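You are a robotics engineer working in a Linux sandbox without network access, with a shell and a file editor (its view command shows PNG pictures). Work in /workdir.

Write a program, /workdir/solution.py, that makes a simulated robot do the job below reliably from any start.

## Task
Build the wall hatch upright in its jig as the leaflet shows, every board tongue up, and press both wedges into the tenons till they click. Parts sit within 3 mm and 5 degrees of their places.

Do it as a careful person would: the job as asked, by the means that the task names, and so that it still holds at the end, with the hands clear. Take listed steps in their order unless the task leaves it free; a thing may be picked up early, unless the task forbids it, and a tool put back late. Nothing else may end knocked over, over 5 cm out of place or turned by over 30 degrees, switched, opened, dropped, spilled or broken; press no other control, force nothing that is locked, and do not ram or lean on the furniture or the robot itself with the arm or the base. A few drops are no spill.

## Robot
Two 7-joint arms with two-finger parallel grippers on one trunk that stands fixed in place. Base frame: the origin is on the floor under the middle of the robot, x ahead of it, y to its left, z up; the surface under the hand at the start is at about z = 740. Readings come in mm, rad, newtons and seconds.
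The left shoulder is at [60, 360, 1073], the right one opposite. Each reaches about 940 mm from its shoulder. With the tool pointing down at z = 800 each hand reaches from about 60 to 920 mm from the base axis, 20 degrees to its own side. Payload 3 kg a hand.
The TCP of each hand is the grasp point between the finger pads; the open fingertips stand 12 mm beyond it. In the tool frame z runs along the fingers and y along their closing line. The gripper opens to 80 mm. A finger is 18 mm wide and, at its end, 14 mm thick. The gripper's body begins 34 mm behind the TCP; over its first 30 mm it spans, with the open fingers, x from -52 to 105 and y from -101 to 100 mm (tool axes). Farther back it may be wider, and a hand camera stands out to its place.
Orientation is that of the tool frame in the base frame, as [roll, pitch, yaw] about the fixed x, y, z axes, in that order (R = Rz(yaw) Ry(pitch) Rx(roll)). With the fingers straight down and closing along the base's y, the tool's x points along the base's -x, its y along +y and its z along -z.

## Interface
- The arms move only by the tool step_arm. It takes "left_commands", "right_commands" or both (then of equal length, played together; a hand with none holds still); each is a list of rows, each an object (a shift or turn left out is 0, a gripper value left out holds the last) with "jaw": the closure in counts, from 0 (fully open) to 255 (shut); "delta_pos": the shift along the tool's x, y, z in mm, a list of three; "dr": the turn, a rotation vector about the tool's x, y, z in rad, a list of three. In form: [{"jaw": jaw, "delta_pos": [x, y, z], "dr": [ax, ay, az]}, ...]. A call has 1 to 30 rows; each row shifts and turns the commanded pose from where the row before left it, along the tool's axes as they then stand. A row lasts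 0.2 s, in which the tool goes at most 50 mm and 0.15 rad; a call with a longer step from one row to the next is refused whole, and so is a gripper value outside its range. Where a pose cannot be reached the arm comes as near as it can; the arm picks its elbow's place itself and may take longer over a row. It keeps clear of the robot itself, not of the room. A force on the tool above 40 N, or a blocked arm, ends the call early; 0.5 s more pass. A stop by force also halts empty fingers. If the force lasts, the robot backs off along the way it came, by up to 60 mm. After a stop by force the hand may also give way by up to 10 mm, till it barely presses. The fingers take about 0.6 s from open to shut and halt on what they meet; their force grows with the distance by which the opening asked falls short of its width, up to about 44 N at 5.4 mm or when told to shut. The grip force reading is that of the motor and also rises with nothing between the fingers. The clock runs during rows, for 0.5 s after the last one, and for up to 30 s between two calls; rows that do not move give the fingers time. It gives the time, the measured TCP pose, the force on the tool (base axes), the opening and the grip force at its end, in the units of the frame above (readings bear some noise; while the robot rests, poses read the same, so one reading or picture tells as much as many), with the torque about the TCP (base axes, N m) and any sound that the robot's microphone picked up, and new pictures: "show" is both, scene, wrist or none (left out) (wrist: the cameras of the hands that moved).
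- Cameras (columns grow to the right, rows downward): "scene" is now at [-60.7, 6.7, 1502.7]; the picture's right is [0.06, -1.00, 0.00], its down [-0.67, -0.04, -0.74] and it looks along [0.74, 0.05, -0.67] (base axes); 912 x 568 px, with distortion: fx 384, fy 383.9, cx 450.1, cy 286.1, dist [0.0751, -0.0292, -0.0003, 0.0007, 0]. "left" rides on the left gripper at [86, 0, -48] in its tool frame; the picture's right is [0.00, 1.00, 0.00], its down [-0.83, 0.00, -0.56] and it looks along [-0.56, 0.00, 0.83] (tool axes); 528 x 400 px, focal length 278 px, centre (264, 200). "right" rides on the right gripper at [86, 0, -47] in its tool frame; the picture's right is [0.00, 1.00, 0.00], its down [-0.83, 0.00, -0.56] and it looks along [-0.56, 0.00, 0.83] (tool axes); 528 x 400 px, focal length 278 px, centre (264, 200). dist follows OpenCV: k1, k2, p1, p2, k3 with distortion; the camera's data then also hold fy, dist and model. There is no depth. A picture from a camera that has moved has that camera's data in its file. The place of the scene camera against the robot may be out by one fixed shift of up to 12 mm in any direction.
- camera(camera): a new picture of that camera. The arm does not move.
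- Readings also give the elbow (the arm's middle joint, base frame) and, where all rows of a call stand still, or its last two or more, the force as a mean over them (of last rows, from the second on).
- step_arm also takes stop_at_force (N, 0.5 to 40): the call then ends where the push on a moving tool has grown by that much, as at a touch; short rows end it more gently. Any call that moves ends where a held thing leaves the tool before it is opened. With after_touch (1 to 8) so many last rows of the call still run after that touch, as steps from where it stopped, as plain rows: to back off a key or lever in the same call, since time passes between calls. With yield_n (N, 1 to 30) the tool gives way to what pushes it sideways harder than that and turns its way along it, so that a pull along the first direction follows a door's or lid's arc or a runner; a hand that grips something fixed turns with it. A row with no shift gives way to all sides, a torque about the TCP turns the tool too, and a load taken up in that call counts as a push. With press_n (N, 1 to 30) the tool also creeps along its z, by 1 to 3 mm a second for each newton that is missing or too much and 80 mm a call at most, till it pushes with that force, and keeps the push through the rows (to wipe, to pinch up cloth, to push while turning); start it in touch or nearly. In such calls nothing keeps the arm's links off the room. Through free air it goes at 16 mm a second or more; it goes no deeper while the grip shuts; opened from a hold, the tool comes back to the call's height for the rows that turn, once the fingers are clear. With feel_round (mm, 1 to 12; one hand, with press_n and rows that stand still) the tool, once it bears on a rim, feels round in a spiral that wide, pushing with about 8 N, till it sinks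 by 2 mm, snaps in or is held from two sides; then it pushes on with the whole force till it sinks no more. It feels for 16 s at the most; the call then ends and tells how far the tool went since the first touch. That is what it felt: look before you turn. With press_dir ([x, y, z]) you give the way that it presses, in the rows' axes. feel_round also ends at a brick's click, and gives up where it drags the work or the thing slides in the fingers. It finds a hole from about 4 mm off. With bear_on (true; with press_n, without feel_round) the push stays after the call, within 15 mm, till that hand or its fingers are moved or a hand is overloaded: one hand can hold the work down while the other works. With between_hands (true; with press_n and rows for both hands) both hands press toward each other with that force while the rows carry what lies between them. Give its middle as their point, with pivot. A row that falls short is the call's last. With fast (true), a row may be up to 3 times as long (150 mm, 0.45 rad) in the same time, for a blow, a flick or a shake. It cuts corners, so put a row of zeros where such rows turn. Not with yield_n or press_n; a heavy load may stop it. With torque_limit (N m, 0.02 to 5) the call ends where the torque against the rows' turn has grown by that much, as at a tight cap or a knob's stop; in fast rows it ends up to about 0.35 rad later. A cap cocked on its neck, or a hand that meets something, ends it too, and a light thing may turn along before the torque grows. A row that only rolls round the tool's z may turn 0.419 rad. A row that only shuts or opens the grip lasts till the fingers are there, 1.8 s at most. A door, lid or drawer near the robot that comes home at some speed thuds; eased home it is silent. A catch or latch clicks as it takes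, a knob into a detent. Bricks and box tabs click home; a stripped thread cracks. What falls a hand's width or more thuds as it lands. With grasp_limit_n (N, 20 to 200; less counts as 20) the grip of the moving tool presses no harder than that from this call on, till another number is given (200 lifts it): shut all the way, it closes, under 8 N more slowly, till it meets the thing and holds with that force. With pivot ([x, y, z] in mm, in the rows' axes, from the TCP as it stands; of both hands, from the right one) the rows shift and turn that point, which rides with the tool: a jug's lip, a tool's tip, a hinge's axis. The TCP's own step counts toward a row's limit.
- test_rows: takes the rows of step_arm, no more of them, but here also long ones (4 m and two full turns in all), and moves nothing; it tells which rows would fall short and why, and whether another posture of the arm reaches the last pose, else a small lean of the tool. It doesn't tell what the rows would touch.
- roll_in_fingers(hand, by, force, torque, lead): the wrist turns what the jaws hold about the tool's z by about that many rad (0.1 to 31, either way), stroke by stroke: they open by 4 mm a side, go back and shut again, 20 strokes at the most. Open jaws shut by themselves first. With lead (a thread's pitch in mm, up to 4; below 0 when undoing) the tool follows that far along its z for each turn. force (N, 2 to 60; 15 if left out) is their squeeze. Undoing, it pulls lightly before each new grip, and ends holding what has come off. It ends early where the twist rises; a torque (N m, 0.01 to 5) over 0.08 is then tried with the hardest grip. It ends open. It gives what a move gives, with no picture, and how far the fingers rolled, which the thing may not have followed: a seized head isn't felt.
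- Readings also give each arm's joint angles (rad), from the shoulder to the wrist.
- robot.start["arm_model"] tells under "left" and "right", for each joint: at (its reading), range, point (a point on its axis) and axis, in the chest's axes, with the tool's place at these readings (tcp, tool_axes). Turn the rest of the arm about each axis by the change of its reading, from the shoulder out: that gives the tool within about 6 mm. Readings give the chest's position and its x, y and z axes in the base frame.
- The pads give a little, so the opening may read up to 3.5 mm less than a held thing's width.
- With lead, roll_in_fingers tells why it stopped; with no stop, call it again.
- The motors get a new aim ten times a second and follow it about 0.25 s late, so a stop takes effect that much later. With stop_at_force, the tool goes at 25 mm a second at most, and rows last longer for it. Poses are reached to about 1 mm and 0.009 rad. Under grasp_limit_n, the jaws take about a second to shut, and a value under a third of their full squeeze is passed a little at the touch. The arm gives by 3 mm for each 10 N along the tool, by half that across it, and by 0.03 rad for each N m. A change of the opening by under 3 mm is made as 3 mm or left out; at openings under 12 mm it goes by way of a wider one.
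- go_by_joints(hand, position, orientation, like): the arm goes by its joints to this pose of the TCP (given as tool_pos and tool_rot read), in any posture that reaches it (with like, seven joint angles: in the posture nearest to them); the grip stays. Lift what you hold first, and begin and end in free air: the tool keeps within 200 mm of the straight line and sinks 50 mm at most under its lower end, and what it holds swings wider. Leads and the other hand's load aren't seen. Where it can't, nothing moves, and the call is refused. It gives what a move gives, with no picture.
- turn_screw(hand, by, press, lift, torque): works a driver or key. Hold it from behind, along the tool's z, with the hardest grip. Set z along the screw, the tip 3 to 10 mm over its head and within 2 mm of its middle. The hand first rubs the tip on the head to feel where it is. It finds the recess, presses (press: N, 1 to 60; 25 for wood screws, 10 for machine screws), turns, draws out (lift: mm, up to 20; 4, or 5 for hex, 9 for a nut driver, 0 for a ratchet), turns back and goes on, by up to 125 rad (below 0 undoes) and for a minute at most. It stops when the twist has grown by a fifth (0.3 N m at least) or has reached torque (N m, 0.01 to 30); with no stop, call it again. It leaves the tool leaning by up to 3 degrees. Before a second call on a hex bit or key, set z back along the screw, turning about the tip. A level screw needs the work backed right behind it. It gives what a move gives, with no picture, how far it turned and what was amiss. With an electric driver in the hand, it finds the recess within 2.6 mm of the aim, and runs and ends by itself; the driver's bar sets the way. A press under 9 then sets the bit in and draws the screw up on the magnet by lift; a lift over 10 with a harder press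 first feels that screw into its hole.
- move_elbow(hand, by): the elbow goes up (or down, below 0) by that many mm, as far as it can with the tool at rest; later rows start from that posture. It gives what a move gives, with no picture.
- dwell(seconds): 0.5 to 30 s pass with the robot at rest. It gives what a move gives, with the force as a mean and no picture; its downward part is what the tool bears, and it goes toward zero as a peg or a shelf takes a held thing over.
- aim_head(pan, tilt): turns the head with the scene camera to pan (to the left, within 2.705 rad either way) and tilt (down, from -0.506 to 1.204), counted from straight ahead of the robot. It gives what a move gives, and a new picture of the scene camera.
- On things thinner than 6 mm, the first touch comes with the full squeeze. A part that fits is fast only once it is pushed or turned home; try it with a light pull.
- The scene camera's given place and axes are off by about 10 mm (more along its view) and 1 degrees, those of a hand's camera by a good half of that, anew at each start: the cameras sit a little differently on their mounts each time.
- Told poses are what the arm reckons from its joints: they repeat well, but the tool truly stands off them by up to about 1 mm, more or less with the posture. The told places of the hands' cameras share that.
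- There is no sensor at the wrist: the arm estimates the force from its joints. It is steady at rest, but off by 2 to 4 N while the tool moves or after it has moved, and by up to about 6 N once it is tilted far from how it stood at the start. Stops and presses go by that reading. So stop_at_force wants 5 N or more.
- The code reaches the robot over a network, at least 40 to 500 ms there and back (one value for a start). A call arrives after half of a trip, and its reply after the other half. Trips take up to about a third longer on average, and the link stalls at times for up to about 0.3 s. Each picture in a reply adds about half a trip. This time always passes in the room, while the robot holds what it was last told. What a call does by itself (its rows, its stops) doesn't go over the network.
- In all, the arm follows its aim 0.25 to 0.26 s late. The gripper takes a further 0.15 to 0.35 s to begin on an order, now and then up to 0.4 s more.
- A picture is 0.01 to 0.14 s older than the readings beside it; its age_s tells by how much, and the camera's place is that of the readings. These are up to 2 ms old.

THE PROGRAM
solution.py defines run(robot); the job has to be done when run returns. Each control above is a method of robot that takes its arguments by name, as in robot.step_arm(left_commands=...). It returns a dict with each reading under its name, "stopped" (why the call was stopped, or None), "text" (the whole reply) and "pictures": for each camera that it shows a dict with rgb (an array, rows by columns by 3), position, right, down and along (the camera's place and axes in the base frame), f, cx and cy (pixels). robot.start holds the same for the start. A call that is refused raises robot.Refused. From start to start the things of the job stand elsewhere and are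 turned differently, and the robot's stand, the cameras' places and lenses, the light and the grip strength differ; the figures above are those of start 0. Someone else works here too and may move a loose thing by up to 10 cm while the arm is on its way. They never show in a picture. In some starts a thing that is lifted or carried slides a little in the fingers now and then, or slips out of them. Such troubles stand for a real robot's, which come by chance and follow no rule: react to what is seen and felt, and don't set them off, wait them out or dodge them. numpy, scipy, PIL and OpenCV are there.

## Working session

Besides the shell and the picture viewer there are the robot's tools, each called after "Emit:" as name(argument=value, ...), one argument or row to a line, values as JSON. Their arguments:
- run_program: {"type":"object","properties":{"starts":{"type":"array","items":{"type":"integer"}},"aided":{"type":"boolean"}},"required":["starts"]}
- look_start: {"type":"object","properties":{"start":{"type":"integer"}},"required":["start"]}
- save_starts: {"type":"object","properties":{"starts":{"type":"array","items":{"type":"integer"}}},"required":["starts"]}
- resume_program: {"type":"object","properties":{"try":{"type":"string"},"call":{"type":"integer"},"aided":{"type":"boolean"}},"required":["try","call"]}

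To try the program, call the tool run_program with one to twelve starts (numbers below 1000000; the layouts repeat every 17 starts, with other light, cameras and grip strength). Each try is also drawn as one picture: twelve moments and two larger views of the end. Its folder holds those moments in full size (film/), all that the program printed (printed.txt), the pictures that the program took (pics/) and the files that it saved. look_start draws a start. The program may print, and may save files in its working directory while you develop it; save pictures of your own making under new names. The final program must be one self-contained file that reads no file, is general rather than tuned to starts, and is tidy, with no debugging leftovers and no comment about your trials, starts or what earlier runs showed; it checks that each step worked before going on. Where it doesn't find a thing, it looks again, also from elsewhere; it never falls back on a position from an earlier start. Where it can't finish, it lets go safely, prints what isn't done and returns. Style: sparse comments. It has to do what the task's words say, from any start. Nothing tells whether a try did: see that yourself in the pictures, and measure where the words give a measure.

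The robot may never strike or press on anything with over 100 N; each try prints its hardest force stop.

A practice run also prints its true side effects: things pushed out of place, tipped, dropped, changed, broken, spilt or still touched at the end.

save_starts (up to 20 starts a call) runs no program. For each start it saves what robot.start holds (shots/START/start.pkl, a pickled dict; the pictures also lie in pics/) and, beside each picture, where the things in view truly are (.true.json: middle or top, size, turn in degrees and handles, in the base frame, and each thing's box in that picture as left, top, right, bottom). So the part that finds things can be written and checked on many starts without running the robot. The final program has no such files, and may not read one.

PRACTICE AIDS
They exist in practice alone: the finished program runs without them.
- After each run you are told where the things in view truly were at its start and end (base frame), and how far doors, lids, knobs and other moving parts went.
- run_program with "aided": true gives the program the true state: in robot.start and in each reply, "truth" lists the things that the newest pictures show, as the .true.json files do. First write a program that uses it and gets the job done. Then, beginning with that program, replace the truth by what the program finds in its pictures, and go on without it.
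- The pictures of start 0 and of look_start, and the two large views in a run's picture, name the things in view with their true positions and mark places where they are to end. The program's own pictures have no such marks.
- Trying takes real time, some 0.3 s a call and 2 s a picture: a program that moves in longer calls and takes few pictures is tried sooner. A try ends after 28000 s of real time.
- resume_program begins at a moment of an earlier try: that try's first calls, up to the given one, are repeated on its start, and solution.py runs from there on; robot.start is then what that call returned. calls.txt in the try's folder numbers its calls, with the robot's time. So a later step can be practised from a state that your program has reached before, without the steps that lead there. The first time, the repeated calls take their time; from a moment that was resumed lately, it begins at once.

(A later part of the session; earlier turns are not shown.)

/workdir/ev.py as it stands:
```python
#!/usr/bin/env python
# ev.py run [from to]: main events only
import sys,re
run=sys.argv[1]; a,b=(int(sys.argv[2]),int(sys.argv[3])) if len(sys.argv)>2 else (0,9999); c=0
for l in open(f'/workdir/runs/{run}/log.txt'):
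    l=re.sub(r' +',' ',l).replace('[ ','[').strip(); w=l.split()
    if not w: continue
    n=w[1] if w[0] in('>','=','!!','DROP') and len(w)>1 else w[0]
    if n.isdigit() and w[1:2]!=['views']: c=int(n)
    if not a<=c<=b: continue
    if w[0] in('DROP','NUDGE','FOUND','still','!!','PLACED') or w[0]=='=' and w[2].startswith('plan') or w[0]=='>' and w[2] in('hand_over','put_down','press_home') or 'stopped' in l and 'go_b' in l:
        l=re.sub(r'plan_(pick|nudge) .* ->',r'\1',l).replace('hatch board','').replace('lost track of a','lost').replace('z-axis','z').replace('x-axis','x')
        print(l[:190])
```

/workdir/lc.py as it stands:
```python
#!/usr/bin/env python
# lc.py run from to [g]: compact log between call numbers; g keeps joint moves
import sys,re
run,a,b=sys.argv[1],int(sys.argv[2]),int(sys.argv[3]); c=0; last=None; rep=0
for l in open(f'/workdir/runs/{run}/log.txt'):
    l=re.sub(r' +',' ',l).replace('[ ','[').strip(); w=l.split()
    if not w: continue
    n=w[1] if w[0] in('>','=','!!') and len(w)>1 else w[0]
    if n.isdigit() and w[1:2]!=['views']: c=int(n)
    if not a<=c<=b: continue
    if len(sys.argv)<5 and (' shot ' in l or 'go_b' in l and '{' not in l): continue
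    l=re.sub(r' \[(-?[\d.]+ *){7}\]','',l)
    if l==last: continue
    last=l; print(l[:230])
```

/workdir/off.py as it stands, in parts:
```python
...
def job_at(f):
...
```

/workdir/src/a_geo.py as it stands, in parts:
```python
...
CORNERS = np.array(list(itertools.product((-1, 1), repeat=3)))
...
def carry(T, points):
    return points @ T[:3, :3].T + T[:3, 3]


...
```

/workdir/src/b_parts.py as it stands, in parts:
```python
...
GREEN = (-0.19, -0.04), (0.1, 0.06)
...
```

```bash
cd /workdir && ./ev.py 023_start6 1300 1571 | head -30; cat sh.py; ls runs/023_start6/12[7-9]*.pkl; python wp.py 023 | cut -c1-230
```

```text
!! 1302 locate_seated Lost lost wedge
FOUND wedge[615.7 110.8 746.8] span [1. 0.09 0.01] up [1. 0. 0.01] ('tenon wedge', [616.0, 112.0, 747.0], -85.0, 90)
= 1323 pick [wedge[615.7 110.8 746.8] right 64 0 ..5]
> 1368 press_home wedge[785.1 -115.6 1036.7] [0. 0. 0.] 1.2
PLACED right wedge [-0.3 -0.1 1.2 0.3 -0.2 0.1] cpu 553
= 1375 pick None
= 1375 nudge [wedge[681.7 -211.6 743.6] [644.8 -198.1 741.6] [-53.8 23.5 0. ] [right . .]]
NUDGE from [682. -212. 744.] [-0.99 0.09 0.11] press [669. -211. 761.] [0. 0. -1.] way [-54. 24. 0.] to [627. -192. 744.] [-0.94 0.33 0.11]
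FOUND wedge[682.6 -211.1 743.5] span [-0.98 0.15 0.1 ] up [0. -0.99 0.1 ] ('tenon wedge', [683.0, -211.0, 743.0], 171.0, 85)
= 1392 pick None
= 1392 pick None
= 1392 nudge [wedge[682.6 -211.1 743.5] [639.1 -186.3 741.6] [-58. 39.6 0. ] [right . .]]
NUDGE from [683. -211. 744.] [-0.98 0.15 0.1 ] press [669. -210. 761.] [-0. 0. -1.] way [-58. 40. 0.] to [623. -177. 744.] [-0.86 0.5 0.1 ]
FOUND wedge[691. -208.7 743.6] span [-0.99 -0.03 0.13] up [0. -0.99 0.13] ('tenon wedge', [692.0, -208.0, 743.0], -179.0, 85)
= 1407 pick None
= 1407 nudge [wedge[691. -208.7 743.6] [640.1 -182.9 741.1] [-65.7 42.3 0. ] [right . .]]
NUDGE from [691. -209. 744.] [-0.99 -0.03 0.13] press [678. -210. 762.] [0. 0. -1.] way [-66. 42. 0.] to [623. -174. 744.] [-0.87 0.47 0.13]
FOUND wedge[662.8 -201.2 759.6] span [-0.01 0.06 -1. ] up [-0.06 0. -1. ] ('tenon wedge', [663.0, -200.0, 759.0], -2.0, 180)
= 1422 pick None
= 1422 pick None
= 1422 nudge [wedge[662.8 -201.2 759.6] [924.5 -202.2 778.6] [261.7 0. 0. ] [right . .]]
NUDGE from [663. -201. 760.] [-0.01 0.06 -1. ] press [663. -201. 795.] [0.44 0.43 -0.79] way [262. 0. 0.] to [924. -201. 760.] [-0.01 0.06 -1. ]
FOUND wedge[689.7 -201.8 742.5] span [-0.99 0.02 0.15] up [-0. 0.99 0.15] ('tenon wedge', [690.0, -201.0, 743.0], 178.0, 85)
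= 1438 pick None
= 1438 nudge [wedge[689.7 -201.8 742.5] [654.8 -147.5 739.6] [-53.7 54.7 0. ] [right . .]]
NUDGE from [690. -202. 742.] [-0.99 0.02 0.15] press [691. -203. 758.] [0. -0. -1.] way [-54. 55. 0.] to [636. -147. 742.] [-0.99 0.02 0.15]
FOUND wedge[682.8 -194.5 742.6] span [-1. 0. 0.09] up [-0. 1. 0.09] ('tenon wedge', [683.0, -194.0, 743.0], -180.0, 85)
= 1464 pick None
= 1464 pick None
= 1464 nudge [wedge[682.8 -194.5 742.6] [686.2 -100.3 740.9] [-15.6 94.3 0. ] [right . .]]
#!/usr/bin/env python
# sh.py run cols scale n... [@n: draw the things as known at that shot]
from off import *
run,cols,k=sys.argv[1],int(sys.argv[2]),float(sys.argv[3])
at=[a for a in sys.argv[4:] if a[0]=='@']; ns=[int(a) for a in sys.argv[4:] if a[0] not in '@-']
if '-r' in sys.argv: ns=[n for n in range(ns[0],ns[1]+1) if glob.glob(f'runs/{run}/{n:03d}_*.pkl')]
J=job_at(pk(run,int(at[0][1:]))) if at else None
views=[load(pk(run,n)) for n in ns]
grid([draw(v,[] if '-n' in sys.argv else (J or v.J).things,k) for v in views],cols)
runs/023_start6/1274_left.pkl
runs/023_start6/1278_left.pkl
runs/023_start6/1280_right.pkl
runs/023_start6/1284_right.pkl
runs/023_start6/1296_right.pkl
runs/023_start6/1297_right.pkl
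0 571 wedge [659, -24, 765] r w 13.0 d 12.0 z [ 0.   0.2 -1. ] tilt 0 sl 9 ['22.2', '12.3', '12.3'] insert DROP 582 insert Lost lost track of a wedge
0 634 wedge [660, -23, 765] r w 13.0 d 12.0 z [ 0.   0.2 -1. ] tilt 0 sl 9 ['22.0', '12.3', '12.3'] insert DROP 645 insert Lost lost track of a wedge
0 667 wedge [658, -79, 743] r w 13.0 d 5.5 z [ 0.   1.  -0.1] tilt 0 sl 5 ['17.7!', '17.7'] 673 grasp Lost lost track of a wedge
0 725 wedge [661, -77, 742] r w 13.0 d 4.5 z [ 0.   1.  -0.1] tilt 0 sl 5 ['17.3', '12.0', '12.0'] insert DROP 734 insert Lost lost track of a wedge
0 776 wedge [660, -102, 743] r w 13.0 d 5.5 z [ 0.  -1.  -0.1] tilt 0 sl 9 ['21.9', '12.0', '12.0'] insert press_home PLACED
11 513 wedge [660, -25, 765] r w 13.0 d 12.0 z [ 0.   0.2 -1. ] tilt 0 sl 9 ['22.2', '12.3', '12.3'] insert DROP 525 insert Lost lost track of a wedge
11 543 wedge [725, -14, 754] r w 7.5 d 8.0 z [-1.   0.   0.3] tilt 0 sl 9 ['17.1', '6.9', '6.9'] insert 577 locate_seated Lost lost track of 
11 623 wedge [660, 24, 765] l w 13.0 d 12.0 z [ 0.  -0.3 -0.9] tilt 0 sl 9 ['22.3', '12.2', '12.2'] insert press_home PLACED
12 614 wedge [660, 24, 765] l w 13.0 d 12.0 z [ 0.  -0.2 -1. ] tilt 0 sl 9 ['22.0', '12.4', '12.4'] insert DROP 623 insert Lost lost track of a wedge
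12 643 wedge [660, -26, 765] l w 13.0 d 12.0 z [ 0.   0.3 -0.9] tilt 0 sl 9 ['22.0', '12.4', '12.4'] insert press_home PLACED
12 688 wedge [589, 55, 746] l w 7.5 d 11.0 z [1. 0. 0.] tilt 0 sl 9 ['16.9', '7.2', '7.2'] insert DROP 698 insert Lost lost track of a wedge
12 713 wedge [708, 98, 746] l w 7.5 d 8.0 z [-0.9  0.  -0.5] tilt 0 sl 9 ['16.7', '6.7', '6.7'] hand_over 725 hand_over Trouble no way to pass  hand_over 726 hand_over Trouble no way to pass  hand_over 727 hand_over Trouble no way
12 746 wedge [715, 355, 746] l w 7.5 d 11.0 z [-1.   0.   0.3] tilt 0 sl 9 ['16.6', '7.4', '7.4'] insert press_home PLACED
13 577 wedge [660, 25, 765] l w 13.0 d 12.0 z [ 0.  -0.2 -1. ] tilt 0 sl 9 ['21.6', '12.2', '12.2'] insert DROP 589 insert Lost lost track of a wedge
13 605 wedge [658, 20, 779] l w 13.0 d 12.0 z [ 0.   0.2 -1. ] tilt 0 sl 9 ['22.1', '12.2', '12.2'] insert DROP 614 insert Lost lost track of a wedge
13 793 wedge [697, 55, 747] l w 7.5 d 8.0 z [1.  0.  0.3] tilt 0 sl 9 ['16.6', '6.9', '6.9'] insert DROP 806 insert Lost lost track of a wedge
13 901 wedge [708, 78, 743] l w 13.0 d 4.5 z [ 0.  -1.   0.1] tilt 0 sl 5 ['18.2!', '18.2'] 909 grasp Lost lost track of a wedge
13 955 wedge [702, 71, 743] l w 13.0 d 3.5 z [ 0.  -1.   0.3] tilt 0 sl 9 ['22.3', '12.0', '12.0'] insert press_home PLACED
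3 636 wedge [660, 24, 765] l w 13.0 d 12.0 z [ 0.  -0.2 -1. ] tilt 0 sl 9 ['22.0', '12.6', '12.6'] insert DROP 648 insert Lost lost track of a wedge
3 690 wedge [622, 11, 746] l w 7.5 d 11.0 z [-1.  0.  0.] tilt 0 sl 9 ['16.6', '7.6', '7.6'] insert DROP 703 insert Lost lost track of a wedge
3 725 wedge [610, 74, 743] r w 13.0 d 4.5 z [ 0.   1.  -0.1] tilt 0 sl 9 ['22.0', '0.0', '22.0'] 734 grasp Lost lost track of a wedge
3 770 wedge [606, 13, 743] r w 13.0 d 5.5 z [ 0.   1.  -0.1] tilt 0 sl 9 ['22.3', '12.2', '12.2'] insert press_home PLACED
6 548 wedge [661, 25, 765] l w 13.0 d 12.0 z [ 0.  -0.2 -1. ] tilt 0 sl 9 ['21.6', '12.3', '12.3'] insert DROP 560 insert Lost lost track of a wedge
6 578 wedge [660, -25, 765] r w 13.0 d 12.0 z [ 0.  -0.3 -0.9] tilt 0 sl 9 ['22.3', '12.3', '12.3'] insert 593 insert Lost lost track of a wedge
6 669 wedge [653, 4, 762] r w 13.0 d 4.5 z [0.  1.  0.3] tilt 0 sl 9 ['21.8', '12.2', '12.2'] insert insert insert insert put_down
6 767 wedge [796, -485, 743] r w 13.0 d 5.5 z [ 0.  -1.  -0.1] tilt 0 sl 9 ['22.5', '12.0', '12.0'] insert 778 insert Lost lost track of a wedge
6 1153 wedge [686, -96, 748] l w 7.5 d 8.0 z [ 0.9  0.  -0.5] tilt 7 sl 9 ['19.8', '6.6', '6.6'] insert can not make out the wedge in the lef can not make out the wedge in the lef insert can not make out the wedge in the lef can n
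6 1247 wedge [765, 320, 747] l w 7.5 d 11.0 z [-0.9  0.  -0.5] tilt 0 sl 9 ['16.3', '0.0', '16.9'] 1256 grasp Lost lost track of a wedge
6 1266 wedge [776, 390, 747] l w 7.5 d 8.0 z [-1.   0.  -0.3] tilt 0 sl 9 ['16.3', '7.0', '7.0'] insert 1302 locate_seated Lost lost track of
6 1323 wedge [616, 111, 747] r w 7.5 d 8.0 z [-1.  0.  0.] tilt 0 sl 9 ['16.5', '7.3', '7.3'] insert press_home PLACED
6 1489 wedge [685, -170, 742] l w 13.0 d 4.5 z [ 0.  -1.  -0.3] tilt 0 sl 9 ['21.8', '12.0', '12.0'] insert DROP 1501 insert Lost lost track of a wedg
6 1516 wedge [687, -113, 743] l w 13.0 d 4.5 z [ 0.  -1.  -0.1] tilt 0 sl 9 ['21.8', '12.0', '12.0'] insert press_home PLACED
7 662 wedge [660, 25, 764] l w 13.0 d 12.0 z [ 0.  -0.2 -1. ] tilt 0 sl 9 ['21.6', '12.4', '12.4'] insert press_home PLACED
7 710 wedge [660, -25, 765] r w 13.0 d 12.0 z [ 0.   0.2 -1. ] tilt 0 sl 9 ['22.2', '12.4', '12.4'] insert DROP 721 insert Lost lost track of a wedge
7 740 wedge [698, 16, 746] r w 7.5 d 8.0 z [1.  0.  0.3] tilt 0 sl 9 ['16.6', '7.2', '7.2'] insert DROP 749 insert Lost lost track of a wedge
7 894 wedge [655, 126, 743] r w 13.0 d 5.5 z [ 0.   1.  -0.1] tilt 0 sl 9 ['22.0', '12.0', '12.0'] insert press_home PLACED
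9 644 wedge [661, -25, 765] r w 13.0 d 12.0 z [ 0.   0.2 -1. ] tilt 0 sl 9 ['21.9', '12.4', '12.4'] insert DROP 656 insert Lost lost track of a wedge
9 680 wedge [660, 24, 765] r w 13.0 d 12.0 z [ 0.   0.2 -1. ] tilt 0 sl 9 ['21.6', '12.4', '12.4'] insert DROP 688 insert Lost lost track of a wedge
9 737 wedge [644, 82, 747] l w 7.5 d 11.0 z [1. 0. 0.] tilt 0 sl 9 ['16.6!', '16.6'] 749 grasp Lost lost track of a wedge
9 763 wedge [644, 82, 747] l w 7.5 d 11.0 z [1. 0. 0.] tilt 0 sl 9 ['16.8', '17.0'] 772 grasp Lost lost track of a wedge
9 788 wedge [645, 82, 746] r w 7.5 d 11.0 z [-1.  0.  0.] tilt 0 sl 9 ['16.6', '16.1'] 794 grasp Lost lost track of a wedge
9 841 wedge [646, 91, 743] r w 13.0 d 5.5 z [ 0.   1.  -0.1] tilt 0 sl 9 ['21.9', '12.2', '12.2'] insert DROP 849 insert Lost lost track of a wedge
9 870 wedge [624, 102, 742] r w 13.0 d 5.5 z [ 0.  -1.  -0.1] tilt 0 sl 9 ['21.9', '12.4', '12.4'] insert press_home PLACED
```

```bash
cd /workdir && export OMP_NUM_THREADS=1 OPENBLAS_NUM_THREADS=1; ./sh.py 023_start6 2 1.6 1278 1280 1284 1296 @1296 -n; cp v/a.png v/b.png; ./lc.py 023_start6 1323 1368 | cut -c1-160
```

```text
6 views wedge[681.7 -211.6 743.6] E(17 nan nan 1.00)
6 views wedge[660.4 23.1 765.5] E(-28 0.21 0.14 0.00)
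6 views wedge[660.8 -26.7 765. ] E(-20 0.19 0.30 0.00)
6 views wedge[785.7 116.2 1036.1] E(0 nan nan nan)
6 views wedge[785.1 -115.6 1035.6] E(0 nan nan nan)
6 views wedge[615.7 110.9 746.9] E(215 0.74 0.76 0.99)
6 views wedge[615.8 110.9 746.9] E(212 0.74 0.73 0.98)
6 views wedge[616.5 109.4 746.7] E(84 0.47 0.43 0.78)
6 views wedge[616.8 109.7 746. ] E(79 0.42 0.51 0.89)
6 views wedge[615.7 110.8 746.8] E(217 0.74 0.77 0.99)
FOUND wedge[615.7 110.8 746.8] span up ('tenon wedge', [616.0, 112.0, 747.0], -85.0, 90)
= 1323 plan_pick [wedge[681.7 -211.6 743.6] wedge[615.7 110.8 746.8]] [left wedge right wedge] 1.0 -> [wedge[615.7 110.8 746.8] right 64 0 ..5]
> 1323 grasp wedge[615.7 110.8 746.8] right 64 0 . 9
1324 3055.5 r go_b [625.6, 111.4, 812.5] w 79.6 [1.0, 1.3, 0.2] {'stops so far': '8, the hardest at 40 N'}
1325 3057.2 r step [625.7, 111.4, 812.4] w 16.5 [1.1, 1.2, 0.0] {'stops so far': '8, the hardest at 40 N'}
> 1325 check_pick right wedge[615.7 110.8 746.8]
1 views wedge[616.5 111.3 746.7] E(55 0.73 0.83 1.00)
1327 3059.0 r step [626.6, 112.5, 812.7] w 16.5 [0.1, 0.8, 0.6] {'stops so far': '8, the hardest at 40 N'}
1328 3062.2 r step [626.9, 112.1, 757.6] w 16.5 [-0.4, 0.1, 0.9] {'stops so far': '8, the hardest at 40 N'}
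1329 3063.8 r step [626.9, 112.1, 757.4] w 7.3 [-0.2, 0.1, 0.5] {'stops so far': '8, the hardest at 40 N'}
1330 3065.8 r step [626.5, 112.2, 812.5] w 7.3 [0.5, -0.5, 0.5] {'stops so far': '8, the hardest at 40 N'}
> 1330 measure right [] {}
1 views wedge[617. 111.2 802.2] E(41 0.62 0.56 0.58)
1 views wedge[622.3 111.6 824. ] E(10 0.41 nan 0.00)
1 views wedge[620.5 110.2 821.6] E(18 0.44 nan 0.07)
1 views wedge[607.9 108.4 871.2] E(0 nan nan nan)
1333 3069.6 l go_b [548.6, 394.9, 1038.2] w 79.6 [-1.3, 0.7, -0.9] {'stops so far': '8, the hardest at 40 N'}
1334 3071.4 l go_b [605.9, 353.5, 1028.0] w 79.6 [-0.6, 1.2, -1.9] {'stops so far': '8, the hardest at 40 N'}
3 views wedge[617. 110.8 802.3] E(59 0.66 0.57 0.70)
3 views wedge[623.6 111.3 824.8] E(17 0.56 nan 0.00)
3 views wedge[617.6 110.8 821. ] E(8 0.42 nan 0.15)
3 views wedge[595.3 107.4 865.9] E(0 nan nan nan)
1336 3076.5 l go_b [600.5, 287.9, 1024.1] w 79.6 [0.6, 2.0, 0.7] {'stops so far': '8, the hardest at 40 N'}
1337 3078.3 l go_b [568.5, 284.4, 987.5] w 79.6 [1.4, 1.2, 1.4] {'stops so far': '8, the hardest at 40 N'}
1338 3080.2 l go_b [415.3, 198.2, 915.0] w 79.6 [1.0, 2.6, 1.5] {'stops so far': '8, the hardest at 40 N'}
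1340 3083.8 l go_b [505.4, 219.2, 921.6] w 79.6 [-0.2, 0.7, 0.4] {'stops so far': '8, the hardest at 40 N'}
1341 3086.0 l go_b [567.4, 254.9, 961.0] w 79.6 [0.8, -0.2, 0.4] {'stops so far': '8, the hardest at 40 N'}
5 views wedge[615.9 111.1 801.6] E(86 0.68 0.60 0.84)
in hand change wedge[615.9 111.1 801.6] 5.2s
truth tenon wedge [616.0, 111.0, 802.0] -85.0 89
> 1342 insert right right wedge . [0. 0. 0.] 6
1343 3089.5 r go_b [682.7, 30.8, 893.4] w 7.3 [0.7, 0.4, -0.8] {'stops so far': '8, the hardest at 40 N'}
1344 3091.9 r go_b [689.6, 17.1, 988.2] w 7.3 [-1.5, 1.5, -0.5] {'stops so far': '8, the hardest at 40 N'}
1345 3093.4 r go_b [757.2, -5.0, 1124.9] w 7.3 [-2.1, 1.0, 0.0] {'stops so far': '8, the hardest at 40 N'}
1346 3095.5 r go_b [774.1, -113.7, 1085.0] w 7.3 [-1.1, 1.9, -1.2] {'stops so far': '8, the hardest at 40 N'}
> 1346 measure right [[stile[785. -111.9 894.1] grooved rail[786.3 0.6 1019. ]] 0.8] {}
1348 3100.6 l go_b [738.1, 113.1, 1082.9] w 79.6 [0.5, 2.0, -2.1] {'stops so far': '8, the hardest at 40 N'}
1349 3102.1 l go_b [772.0, 60.5, 1123.6] w 79.6 [-0.3, 2.4, 0.0] {'stops so far': '8, the hardest at 40 N'}
1351 3105.6 l go_b [780.0, 14.9, 1157.4] w 79.6 [0.9, 2.5, -1.2] {'stops so far': '8, the hardest at 40 N'}
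1352 3106.7 l go_b [762.3, -17.0, 1163.7] w 79.6 [0.4, 2.5, 0.5] {'stops so far': '8, the hardest at 40 N'}
3 views wedge[785.6 -113.4 1074.5] E(98 0.78 0.64 0.87)
in hand change wedge[785.6 -113.4 1074.5] 3.2s
truth tenon wedge [785.0, -114.0, 1074.0] -90.0 0
1354 3109.5 r step [773.5, -116.0, 1083.5] w 7.3 [-1.5, 0.2, 0.1] {'stops so far': '8, the hardest at 40 N'}
1355 3111.1 r step [773.3, -116.1, 1069.7] w 7.3 [-2.5, -0.2, -0.9] {'stops so far': '8, the hardest at 40 N'}
1356 3112.8 r step [773.6, -116.1, 1053.9] w 7.3 [-2.2, -0.4, -0.7] {'stops so far': '8, the hardest at 40 N'}
= 1356 lower right 1053.7 9 -> 0.2
1357 3114.0 r step [773.3, -116.1, 1051.7] w 7.3 [-2.4, -0.5, 0.0] {'stops so far': '8, the hardest at 40 N'}
= 1357 lower right 1051.7 16 -> -0.0
= 1357 enter right right wedge 1045.7 6 -> True
1358 3115.5 r step [773.3, -116.2, 1051.8] w 19.3 [-2.4, -0.5, -0.2] {'stops so far': '8, the hardest at 40 N'}
1359 3116.9 r step [728.7, -117.0, 1052.1] w 19.3 [-0.7, -0.5, -1.1] {'stops so far': '8, the hardest at 40 N'}
> 1359 confirm right wedge wedge[784.8 -115.7 1035.5] left
> 1359 locate_seated wedge[784.8 -115.7 1035.5] [stile[784.8 -111.9 894. ] grooved rail[785.3 0.6 1018.9]] left 1
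1360 3120.2 r go_b [643.2, -394.3, 1079.3] w 19.3 [0.5, -0.3, -0.7] {'stops so far': '8, the hardest at 40 N'}
1361 3123.0 r go_b [502.0, -430.1, 1070.4] w 19.3 [1.7, -0.9, 0.6] {'stops so far': '8, the hardest at 40 N'}
1362 3126.0 l go_b [765.8, -27.4, 1142.4] w 79.6 [0.8, 1.6, -1.1] {'stops so far': '8, the hardest at 40 N'}
1363 3129.1 l go_b [775.7, -0.3, 1107.2] w 79.6 [0.7, 1.1, -1.2] {'stops so far': '8, the hardest at 40 N'}
1 views wedge[785. -115.8 1036.6] E(28 0.77 nan 1.00)
> 1364 locate_seated wedge[785. -115.8 1036.6] [stile[784.7 -112. 894. ] grooved rail[784.8 0.5 1018.9]] left 2
1366 3135.3 l go_b [756.0, -41.7, 1152.9] w 79.6 [2.2, 1.5, 0.9] {'stops so far': '8, the hardest at 40 N'}
1367 3136.9 l go_b [735.4, -58.7, 1064.5] w 79.6 [0.2, 2.1, 0.9] {'stops so far': '8, the hardest at 40 N'}
2 views wedge[785.1 -115.6 1036.7] E(61 0.82 0.79 1.00)
> 1368 press_home wedge[785.1 -115.6 1036.7] [0. 0. 0.] 1.2
```

View /workdir/v/b.png

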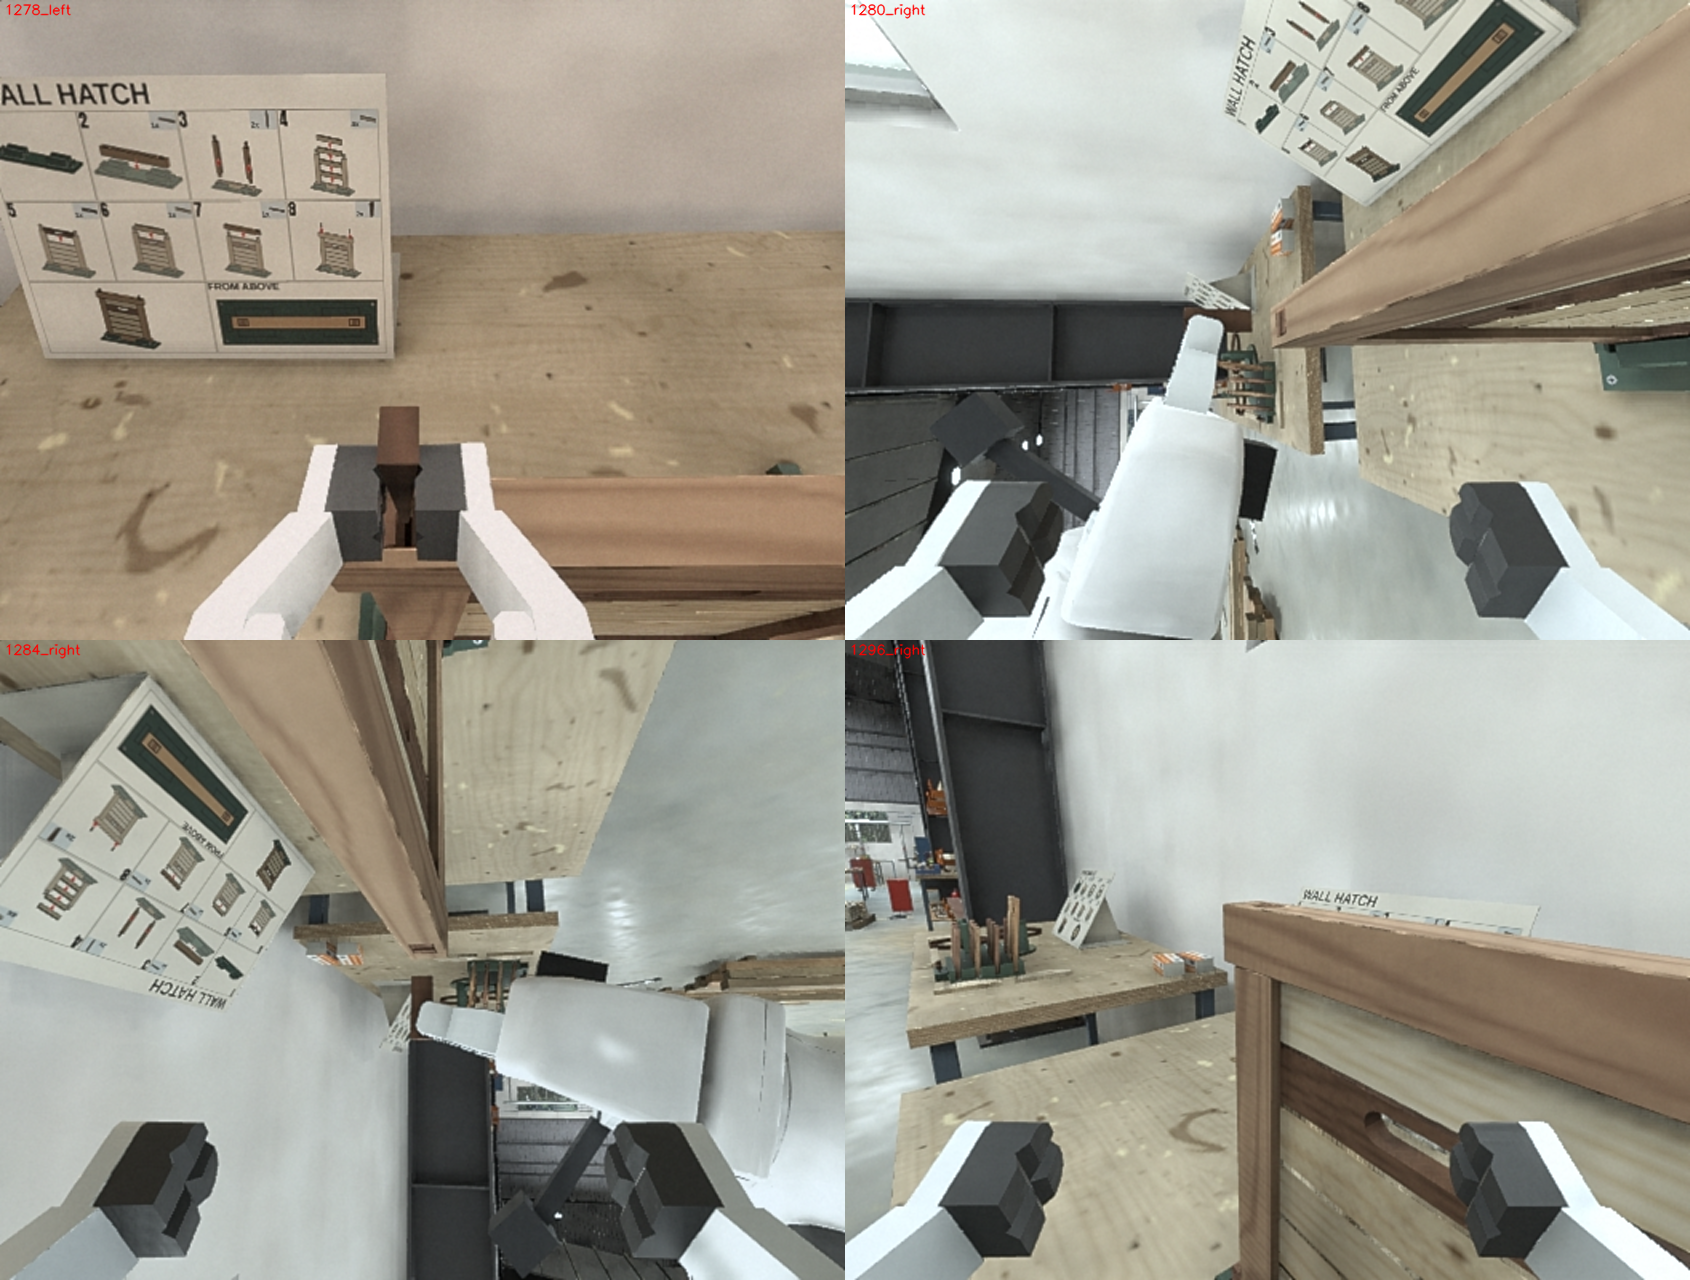

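```bash
cd /workdir && export OMP_NUM_THREADS=1 OPENBLAS_NUM_THREADS=1; cat t32.py | head -60; cat tools.py | head -30; ./ev.py 023_start13 614 960 | cut -c1-170; ./ev.py 023_start6 778 1160 | cut -c1-170 | grep -v "pick None"
```

```text
from off import *
def last(run,n): return [f for f in sorted(glob.glob(f'runs/{run}/*.pkl'),key=lambda f:int(f.split('/')[-1].split('_')[0])) if int(f.split('/')[-1].split('_')[0])<=n][-1]
def flat(kind,x,y,z,yaw): return Thing(kind,shift(x,y,z)@turn(Z,yaw)@turn(Y,90)@frame(-kind.middle))
def trial(run,n,thing):
    J=job_at(last(run,n)); J.things=[t for t in J.things if t.kind is not thing.kind or t in J.placed.values()]+[thing]
    seats=next(s for s in J.steps if s[0].name not in J.placed); seats[0].kind=thing.kind
    print('==',run,thing.middle.round(),unit(thing.span),J.front,J.sides)
    for k in range(5):
        J.setbacks=k+1; t=time.time()
        r=J.plan_pick([thing],seats); *_,tg=J.costs_to_go(seats,thing)
        if r: print('  pick',r[1].name,r[3],'hardship %.0f'%J.hardship(thing,tg)); return
        r=J.plan_nudge([thing],seats)
        if not r: print('  none'); continue
        print('  hardship %.0f'%J.hardship(thing,tg),'drag',r[0].kind.name,r[2].round(),'press',r[3][2][2][:3,3].round(),r[3][2][2][:3,2],end=' '); r[0].pose=r[1]; print('->',r[0].middle.round(),unit(r[0].span),'%.1fs'%(time.time()-t))
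if __name__=='__main__':
    trial('021_start2',1059,flat(PALE_BOARD,956,-242,746,6))
    trial('021_start2',1059,flat(PALE_BOARD,934,-199,746,7))
    trial('021_start2',1059,flat(PALE_BOARD,985,-291,746,0))
    trial('021_start2',1059,flat(PALE_BOARD,1020,-291,746,0))
    trial('021_start2',1059,flat(PALE_BOARD,890,-300,765,0))
    trial('021_start5',892,flat(SLOTTED_BOARD,898,-188,746,101))
    trial('021_start1',721,flat(PALE_BOARD,703,-289,766,0))
import numpy as np, pickle, cv2, sys, glob
np.set_printoptions(precision=2, suppress=True, linewidth=200)
def source(names=None):
    return ''.join(open(f).read() for f in sorted(glob.glob('/workdir/src/[a-y]_*.py')) if names is None or f.split('/')[-1][0] in names)
def scene_proj(p,P):
    C=np.array([p['right'],p['down'],p['along']]).T
    q=(P-np.array(p['position']))@C; xy=q[:,:2]/q[:,2:]
    if 'dist' in p:
        r2=(xy**2).sum(1,keepdims=True); d=p['dist']; xy=xy*(1+d[0]*r2+d[1]*r2*r2)
    return xy*p['f']+[p['cx'],p['cy']], q[:,2]>20
CUBE=np.array([[x,y,z] for x in(-1,1) for y in(-1,1) for z in(-1,1)],float)
def draw_boxes(im,p,boxes,k=2,col=(255,0,0)):
    for B in boxes:
        uv,ok=scene_proj(p,CUBE@B[:3,:3].T+B[:3,3])
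        for i in range(8):
            for j in range(i):
                if bin(i^j).count('1')==1 and ok[i] and ok[j]: cv2.line(im,tuple((uv[i]*k).astype(int).tolist()),tuple((uv[j]*k).astype(int).tolist()),col,1,cv2.LINE_AA)
DROP 614 wedge[658.6 19.7 834.3]
!! 614 insert Lost lost wedge
FOUND wedge[686.5 19. 758.1] span [0.66 0.06 -0.75] up [0.66 -0.03 -0.75] ('tenon wedge', [686.0, 19.0, 759.0], -84.0, 138)
= 633 pick [wedge[660.3 -25.2 764.5] right 7 0 ..5]
PLACED right wedge [0. 0. 0. 0. 0. -0.] cpu 306
= 661 pick None
= 661 nudge [wedge[686.5 19. 758.1] [695.2 127.6 772.4] [0. 130.3 0. ] [left . .]]
NUDGE from [687. 19. 758.] [0.66 0.06 -0.75] press [697. 18. 769.] [0. -0. -1.] way [0. 130. 0.] to [696. 140. 758.] [0.04 0.66 -0.75]
FOUND wedge[684.2 29.7 755.5] span [0.79 -0.01 -0.62] up [0.01 -0.79 -0.62] ('tenon wedge', [685.0, 30.0, 755.0], -1.0, 129)
= 690 pick None
= 690 pick None
= 690 nudge [wedge[684.2 29.7 755.5] [673.4 106.4 767.3] [-25. 103.6 0. ] [right . .]]
NUDGE from [684. 30. 756.] [0.79 -0.01 -0.62] press [697. 27. 763.] [0. 0. -1.] way [-25. 104. 0.] to [672. 121. 756.] [-0.07 0.78 -0.62]
FOUND wedge[675.4 52.3 753.2] span [0.9 -0.23 -0.36] up [0.93 0. -0.36] ('tenon wedge', [675.0, 52.0, 753.0], 78.0, 111)
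= 716 pick None
= 716 nudge [wedge[675.4 52.3 753.2] [664.8 67. 760.1] [0. 38.9 0. ] [left . .]]
NUDGE from [675. 52. 753.] [0.9 -0.23 -0.36] press [691. 48. 767.] [0.15 0.09 -0.98] way [0. 39. 0.] to [678. 78. 753.] [0.71 0.6 -0.36]
FOUND wedge[674. 52.6 749.4] span [0.92 -0.3 -0.26] up [0.14 -0.96 -0.26] ('tenon wedge', [674.0, 53.0, 750.0], -175.0, 105)
= 744 pick None
= 744 pick None
= 744 nudge [wedge[674. 52.6 749.4] [656.5 106.1 754.3] [0. 47.8 0. ] [right . .]]
NUDGE from [674. 53. 749.] [0.92 -0.3 -0.26] press [675. 55. 769.] [0.08 0.33 -0.94] way [0. 48. 0.] to [674. 100. 749.] [0.92 -0.3 -0.26]
FOUND wedge[677.9 65.9 746.4] span [0.96 -0.28 -0. ] up [-1. -0. -0.] ('tenon wedge', [678.0, 66.0, 747.0], -107.0, 90)
= 769 pick None
= 769 nudge [wedge[677.9 65.9 746.4] [681.3 58.1 746.5] [21.8 -12.5 0. ] [left . .]]
NUDGE from [678. 66. 746.] [0.96 -0.28 -0. ] press [661. 71. 765.] [0. -0. -1.] way [22. -12. 0.] to [700. 57. 746.] [1. -0.08 -0. ]
FOUND wedge[697.3 55.1 746.7] span [0.96 -0.29 0. ] up [-1. -0. 0.] ('tenon wedge', [697.0, 55.0, 747.0], -107.0, 90)
= 793 pick [wedge[697.3 55.1 746.7] left 122 0 ..5]
DROP 806 wedge[692.6 56.2 800.8]
!! 806 insert Lost lost wedge
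FOUND wedge[682.6 64.9 742.3] span [0.16 -0.98 0.09] up [-0. 1. 0.09] ('tenon wedge', [682.0, 65.0, 743.0], 100.0, 85)
= 826 pick None
= 826 nudge [wedge[682.6 64.9 742.3] [734.5 54.2 740.6] [50.8 -26.8 0. ] [left . .]]
NUDGE from [683. 65. 742.] [0.16 -0.98 0.09] press [669. 79. 756.] [0.17 0.02 -0.98] way [51. -27. 0.] to [717. 48. 742.] [-0.94 -0.34 0.09]
FOUND wedge[694.8 59.1 742.8] span [0.16 -0.98 0.09] up [-0. 1. 0.09] ('tenon wedge', [695.0, 59.0, 743.0], 100.0, 85)
= 855 pick None
= 855 pick None
= 855 nudge [wedge[694.8 59.1 742.8] [607.5 108.5 741. ] [-81.5 32.7 0. ] [right . .]]
NUDGE from [695. 59. 743.] [0.16 -0.98 0.09] press [694. 73. 758.] [0. 0. -1.] way [-82. 33. 0.] to [624. 100. 743.] [0.88 -0.47 0.09]
FOUND wedge[682.2 64. 742.4] span [0.14 -0.99 0.09] up [-0. 1. 0.09] ('tenon wedge', [682.0, 64.0, 743.0], 98.0, 85)
= 883 pick None
= 883 nudge [wedge[682.2 64. 742.4] [735. 224. 740.7] [53.6 141.5 0. ] [left . .]]
NUDGE from [682. 64. 742.] [0.14 -0.99 0.09] press [680. 79. 758.] [0. -0. -1.] way [54. 141. 0.] to [728. 206. 742.] [-0.34 -0.93 0.09]
FOUND wedge[708. 78.1 743.1] span [0.9 0.43 0.08] up [-0. 1. 0.08] ('tenon wedge', [708.0, 78.0, 743.0], -155.0, 85)
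= 901 pick None
= 901 pick [wedge[708. 78.1 743.1] left 34 0 ..5]
!! 909 grasp Lost lost wedge
FOUND wedge[708.2 77.9 743. ] span [0.9 0.43 0.1 ] up [0. -1. 0.1] ('tenon wedge', [708.0, 78.0, 743.0], -155.0, 85)
= 926 pick None
= 926 nudge [wedge[708.2 77.9 743. ] [674.9 54.8 741.1] [-16.2 -14.9 0. ] [left . .]]
NUDGE from [708. 78. 743.] [0.9 0.43 0.1 ] press [712. 78. 761.] [0.16 -0.08 -0.98] way [-16. -15. 0.] to [692. 63. 743.] [0.9 0.43 0.1 ]
FOUND wedge[701.6 70.6 742.7] span [0.9 0.43 0.11] up [-0. 0.99 0.11] ('tenon wedge', [702.0, 71.0, 743.0], -155.0, 85)
= 955 pick [wedge[701.6 70.6 742.7] left 42 0 ..5]
778 1719.1 r go_b [788.4, -302.9, 922.7] w 0.0 [-0.6, 3.1, 2.1] [-0.11 0.79 0.03 1.36 0.85 1.21 0.51] {'heard': 'thud', 'stopped (right hand)': 'the held thing left the t
!! 778 insert Lost lost wedge
FOUND wedge[687.8 -213.2 743. ] span [-1. 0.03 0.09] up [-0. 1. 0.09] ('tenon wedge', [688.0, -212.0, 743.0], 177.0, 85)
= 789 nudge [wedge[687.8 -213.2 743. ] [706.7 -167.1 741.3] [0. 46.8 0. ] [right . .]]
NUDGE from [688. -213. 743.] [-1. 0.03 0.09] press [690. -212. 762.] [0.17 0.3 -0.94] way [0. 47. 0.] to [688. -166. 743.] [-1. 0.03 0.09]
FOUND wedge[687.4 -211.2 743.6] span [-0.99 0.05 0.12] up [0.21 0.97 0.12] ('tenon wedge', [688.0, -211.0, 743.0], 176.0, 85)
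= 811 nudge [wedge[708.9 -6.7 743.5] [671.3 140.4 741.7] [-42.3 165.4 0. ] [left . .]]
NUDGE from [709. -7. 744.] [-0.25 0.96 0.1 ] press [709. -9. 760.] [0. -0. -1.] way [-42. 165. 0.] to [667. 159. 744.] [-0.25 0.96 0.1 ]
FOUND wedge[690.9 -6.6 746.9] span [0.4 0.92 -0. ] up [1. 0. -0.] ('tenon wedge', [691.0, -6.0, 747.0], -24.0, 90)
= 838 nudge [wedge[690.9 -6.6 746.9] [683.3 -204.9 746.9] [-0. -180.9 0. ] [right . .]]
NUDGE from [691. -7. 747.] [0.4 0.92 -0. ] press [695. -5. 768.] [0.33 -0.07 -0.94] way [-0. -181. 0.] to [691. -187. 747.] [0.4 0.92 -0. ]
FOUND wedge[686. -16.8 743.1] span [0.17 0.97 0.17] up [-0. 0.99 0.17] ('tenon wedge', [687.0, -16.0, 743.0], 79.0, 85)
= 857 nudge [wedge[686. -16.8 743.1] [701.6 -201.9 739.9] [18.8 -166.6 0. ] [right . .]]
NUDGE from [686. -17. 743.] [0.17 0.97 0.17] press [686. -17. 760.] [0. -0. -1.] way [19. -167. 0.] to [705. -183. 743.] [0.17 0.97 0.17]
FOUND wedge[685.4 -33.1 742.4] span [-0.05 0.99 0.09] up [0. -1. 0.09] ('tenon wedge', [685.0, -33.0, 743.0], 93.0, 85)
= 874 nudge [wedge[685.4 -33.1 742.4] [689.5 -200. 740.7] [3.1 -148. 0. ] [right . .]]
NUDGE from [685. -33. 742.] [-0.05 0.99 0.09] press [688. -31. 760.] [0.17 0. -0.98] way [3. -148. 0.] to [689. -181. 742.] [-0.05 0.99 0.09]
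FOUND wedge[691.7 -58.9 743.1] span [0.04 0.99 0.14] up [0. -0.99 0.14] ('tenon wedge', [692.0, -59.0, 743.0], 87.0, 85)
= 891 nudge [wedge[691.7 -58.9 743.1] [735.1 -15.9 740.4] [40.4 58.2 0. ] [left . .]]
NUDGE from [692. -59. 743.] [0.04 0.99 0.14] press [680. -78. 755.] [0.17 0.03 -0.98] way [40. 58. 0.] to [716. -15. 743.] [-0.99 0.02 0.14]
FOUND wedge[722.2 -21.4 742.7] span [0.14 0.99 0.07] up [-0.22 0.97 0.07] ('tenon wedge', [723.0, -21.0, 743.0], 82.0, 85)
= 920 nudge [wedge[722.2 -21.4 742.7] [695.9 -201.4 741.3] [-23.6 -161.3 0. ] [right . .]]
NUDGE from [722. -21. 743.] [0.14 0.99 0.07] press [722. -34. 761.] [0.49 0.09 -0.87] way [-24. -161. 0.] to [699. -183. 743.] [0.14 0.99 0.07]
FOUND wedge[720.1 -40.5 743.2] span [0.12 0.99 0.11] up [0. -0.99 0.11] ('tenon wedge', [721.0, -40.0, 743.0], 82.0, 85)
= 940 nudge [wedge[720.1 -40.5 743.2] [717.8 -202.7 741.1] [-0. -143.5 0. ] [right . .]]
NUDGE from [720. -41. 743.] [0.12 0.99 0.11] press [722. -38. 761.] [0.17 0. -0.98] way [-0. -143. 0.] to [720. -184. 743.] [0.12 0.99 0.11]
FOUND wedge[724.6 -64.8 742.1] span [0.17 0.98 0.09] up [0. -1. 0.09] ('tenon wedge', [725.0, -65.0, 743.0], 80.0, 85)
= 958 nudge [wedge[724.6 -64.8 742.1] [709.9 -80.1 740.4] [-45.4 -10.8 0. ] [left . .]]
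NUDGE from [725. -65. 742.] [0.17 0.98 0.09] press [725. -50. 762.] [0.5 0.05 -0.87] way [-45. -11. 0.] to [694. -69. 742.] [-0.82 0.57 0.09]
FOUND wedge[724. -64.5 742.3] span [0.15 0.98 0.11] up [0. -0.99 0.11] ('tenon wedge', [724.0, -65.0, 743.0], 81.0, 85)
= 985 nudge [wedge[724. -64.5 742.3] [638.3 -174.4 740.2] [-82.9 -91.2 0. ] [left . .]]
NUDGE from [724. -64. 742.] [0.15 0.98 0.11] press [726. -64. 762.] [0.5 0.03 -0.87] way [-83. -91. 0.] to [641. -156. 742.] [0.15 0.98 0.11]
FOUND wedge[718. -72.7 742.5] span [0.16 0.98 0.09] up [-0. 1. 0.09] ('tenon wedge', [718.0, -72.0, 743.0], 81.0, 85)
= 1007 nudge [wedge[718. -72.7 742.5] [709.3 -209.8 740.7] [-5.7 -118.4 0. ] [right . .]]
NUDGE from [718. -73. 743.] [0.16 0.98 0.09] press [720. -73. 760.] [0.17 -0.02 -0.98] way [-6. -118. 0.] to [712. -191. 743.] [0.16 0.98 0.09]
FOUND wedge[719. -96.3 742.5] span [0.15 0.98 0.1 ] up [-0. 0.99 0.1 ] ('tenon wedge', [720.0, -96.0, 743.0], 81.0, 85)
= 1025 nudge [wedge[719. -96.3 742.5] [660.1 -119.3 740.5] [-56.1 -4.3 0. ] [left . .]]
NUDGE from [719. -96. 742.] [0.15 0.98 0.1 ] press [717. -97. 759.] [0.17 -0.03 -0.98] way [-56. -4. 0.] to [663. -101. 742.] [0.15 0.98 0.1 ]
FOUND wedge[716.5 -95.4 742.8] span [0.09 0.99 0.11] up [0. -0.99 0.11] ('tenon wedge', [718.0, -95.0, 743.0], 85.0, 85)
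= 1051 nudge [wedge[716.5 -95.4 742.8] [621.3 -173. 740.7] [-93.5 -58.8 0. ] [right . .]]
NUDGE from [717. -95. 743.] [0.09 0.99 0.11] press [721. -94. 760.] [0.17 -0.01 -0.98] way [-93. -59. 0.] to [623. -154. 743.] [0.09 0.99 0.11]
FOUND wedge[715.8 -95.1 742.9] span [0.07 0.99 0.09] up [-0. 1. 0.09] ('tenon wedge', [716.0, -95.0, 743.0], 87.0, 85)
= 1086 nudge [wedge[688. -211.9 742.9] [641.3 -214.1 741. ] [-65.4 0. 0. ] [right . .]]
NUDGE from [688. -212. 743.] [-0.99 0.11 0.1 ] press [690. -212. 759.] [-0. -0. -1.] way [-65. 0. 0.] to [623. -212. 743.] [-0.99 0.11 0.1 ]
FOUND wedge[681.9 -211.4 742.9] span [-0.99 0.11 0.09] up [0.18 0.98 0.09] ('tenon wedge', [682.0, -211.0, 743.0], 173.0, 85)
= 1103 nudge [wedge[716. -95.3 743.3] [705.4 -142.3 741.4] [-45.4 -66.7 0. ] [right . .]]
NUDGE from [716. -95. 743.] [0.07 0.99 0.1 ] press [720. -79. 765.] [0.5 -0.04 -0.87] way [-45. -67. 0.] to [687. -145. 743.] [-0.99 -0.14 0.1 ]
FOUND wedge[704. -95.8 742.8] span [0.17 0.98 0.11] up [-0. 0.99 0.11] ('tenon wedge', [705.0, -96.0, 743.0], 79.0, 85)
= 1127 nudge [wedge[704. -95.8 742.8] [604.6 -111.3 740.7] [-93. 0. 0.] [right . .]]
NUDGE from [704. -96. 743.] [0.17 0.98 0.11] press [703. -111. 758.] [0. 0. -1.] way [-93. 0. 0.] to [623. -109. 743.] [0.98 0.14 0.11]
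FOUND wedge[685.9 -96.2 747.5] span [-0.17 0.98 0.01] up [-1. -0. 0.01] ('tenon wedge', [686.0, -96.0, 747.0], 10.0, 90)
= 1153 pick [wedge[685.9 -96.2 747.5] left 128 7 ..5]
```

```bash
cd /workdir && export OMP_NUM_THREADS=1 OPENBLAS_NUM_THREADS=1; cat > t35.py <<'E'
from off import *
def top(J,out,extra=()):
    im=np.full((620,1300,3),255,np.uint8); P=lambda p:np.int32([(650-p[...,1]),(1120-p[...,0])]).T
    for t in list(J.things)+list(extra):
        for B in t.boxes:
            c=cv2.convexHull(P(carry(B,CORNERS))); cv2.polylines(im,[c],True,(0,140,0) if t.kind.colour==GREEN else (0,0,200),1)
    for B in J.unexplored: cv2.polylines(im,[cv2.convexHull(P(carry(B,CORNERS)))],True,(200,200,200),1)
    for x in range(600,1101,100): cv2.putText(im,str(x),(0,1120-x),0,.4,(0,0,0))
    for y in range(-600,601,100): cv2.putText(im,str(y),(650-y,610),0,.4,(0,0,0))
    return im
if __name__=='__main__':
    a=job_at(sorted(glob.glob('runs/023_start6/13[6-7]*.pkl'))[-1]); b=job_at(sorted(glob.glob('runs/023_start13/6[5-6]*.pkl'))[-1])
    cv2.imwrite('v/a.png',np.vstack([top(a,0),top(b,0)]))
E
python t35.py
```

```text
(no output)
```

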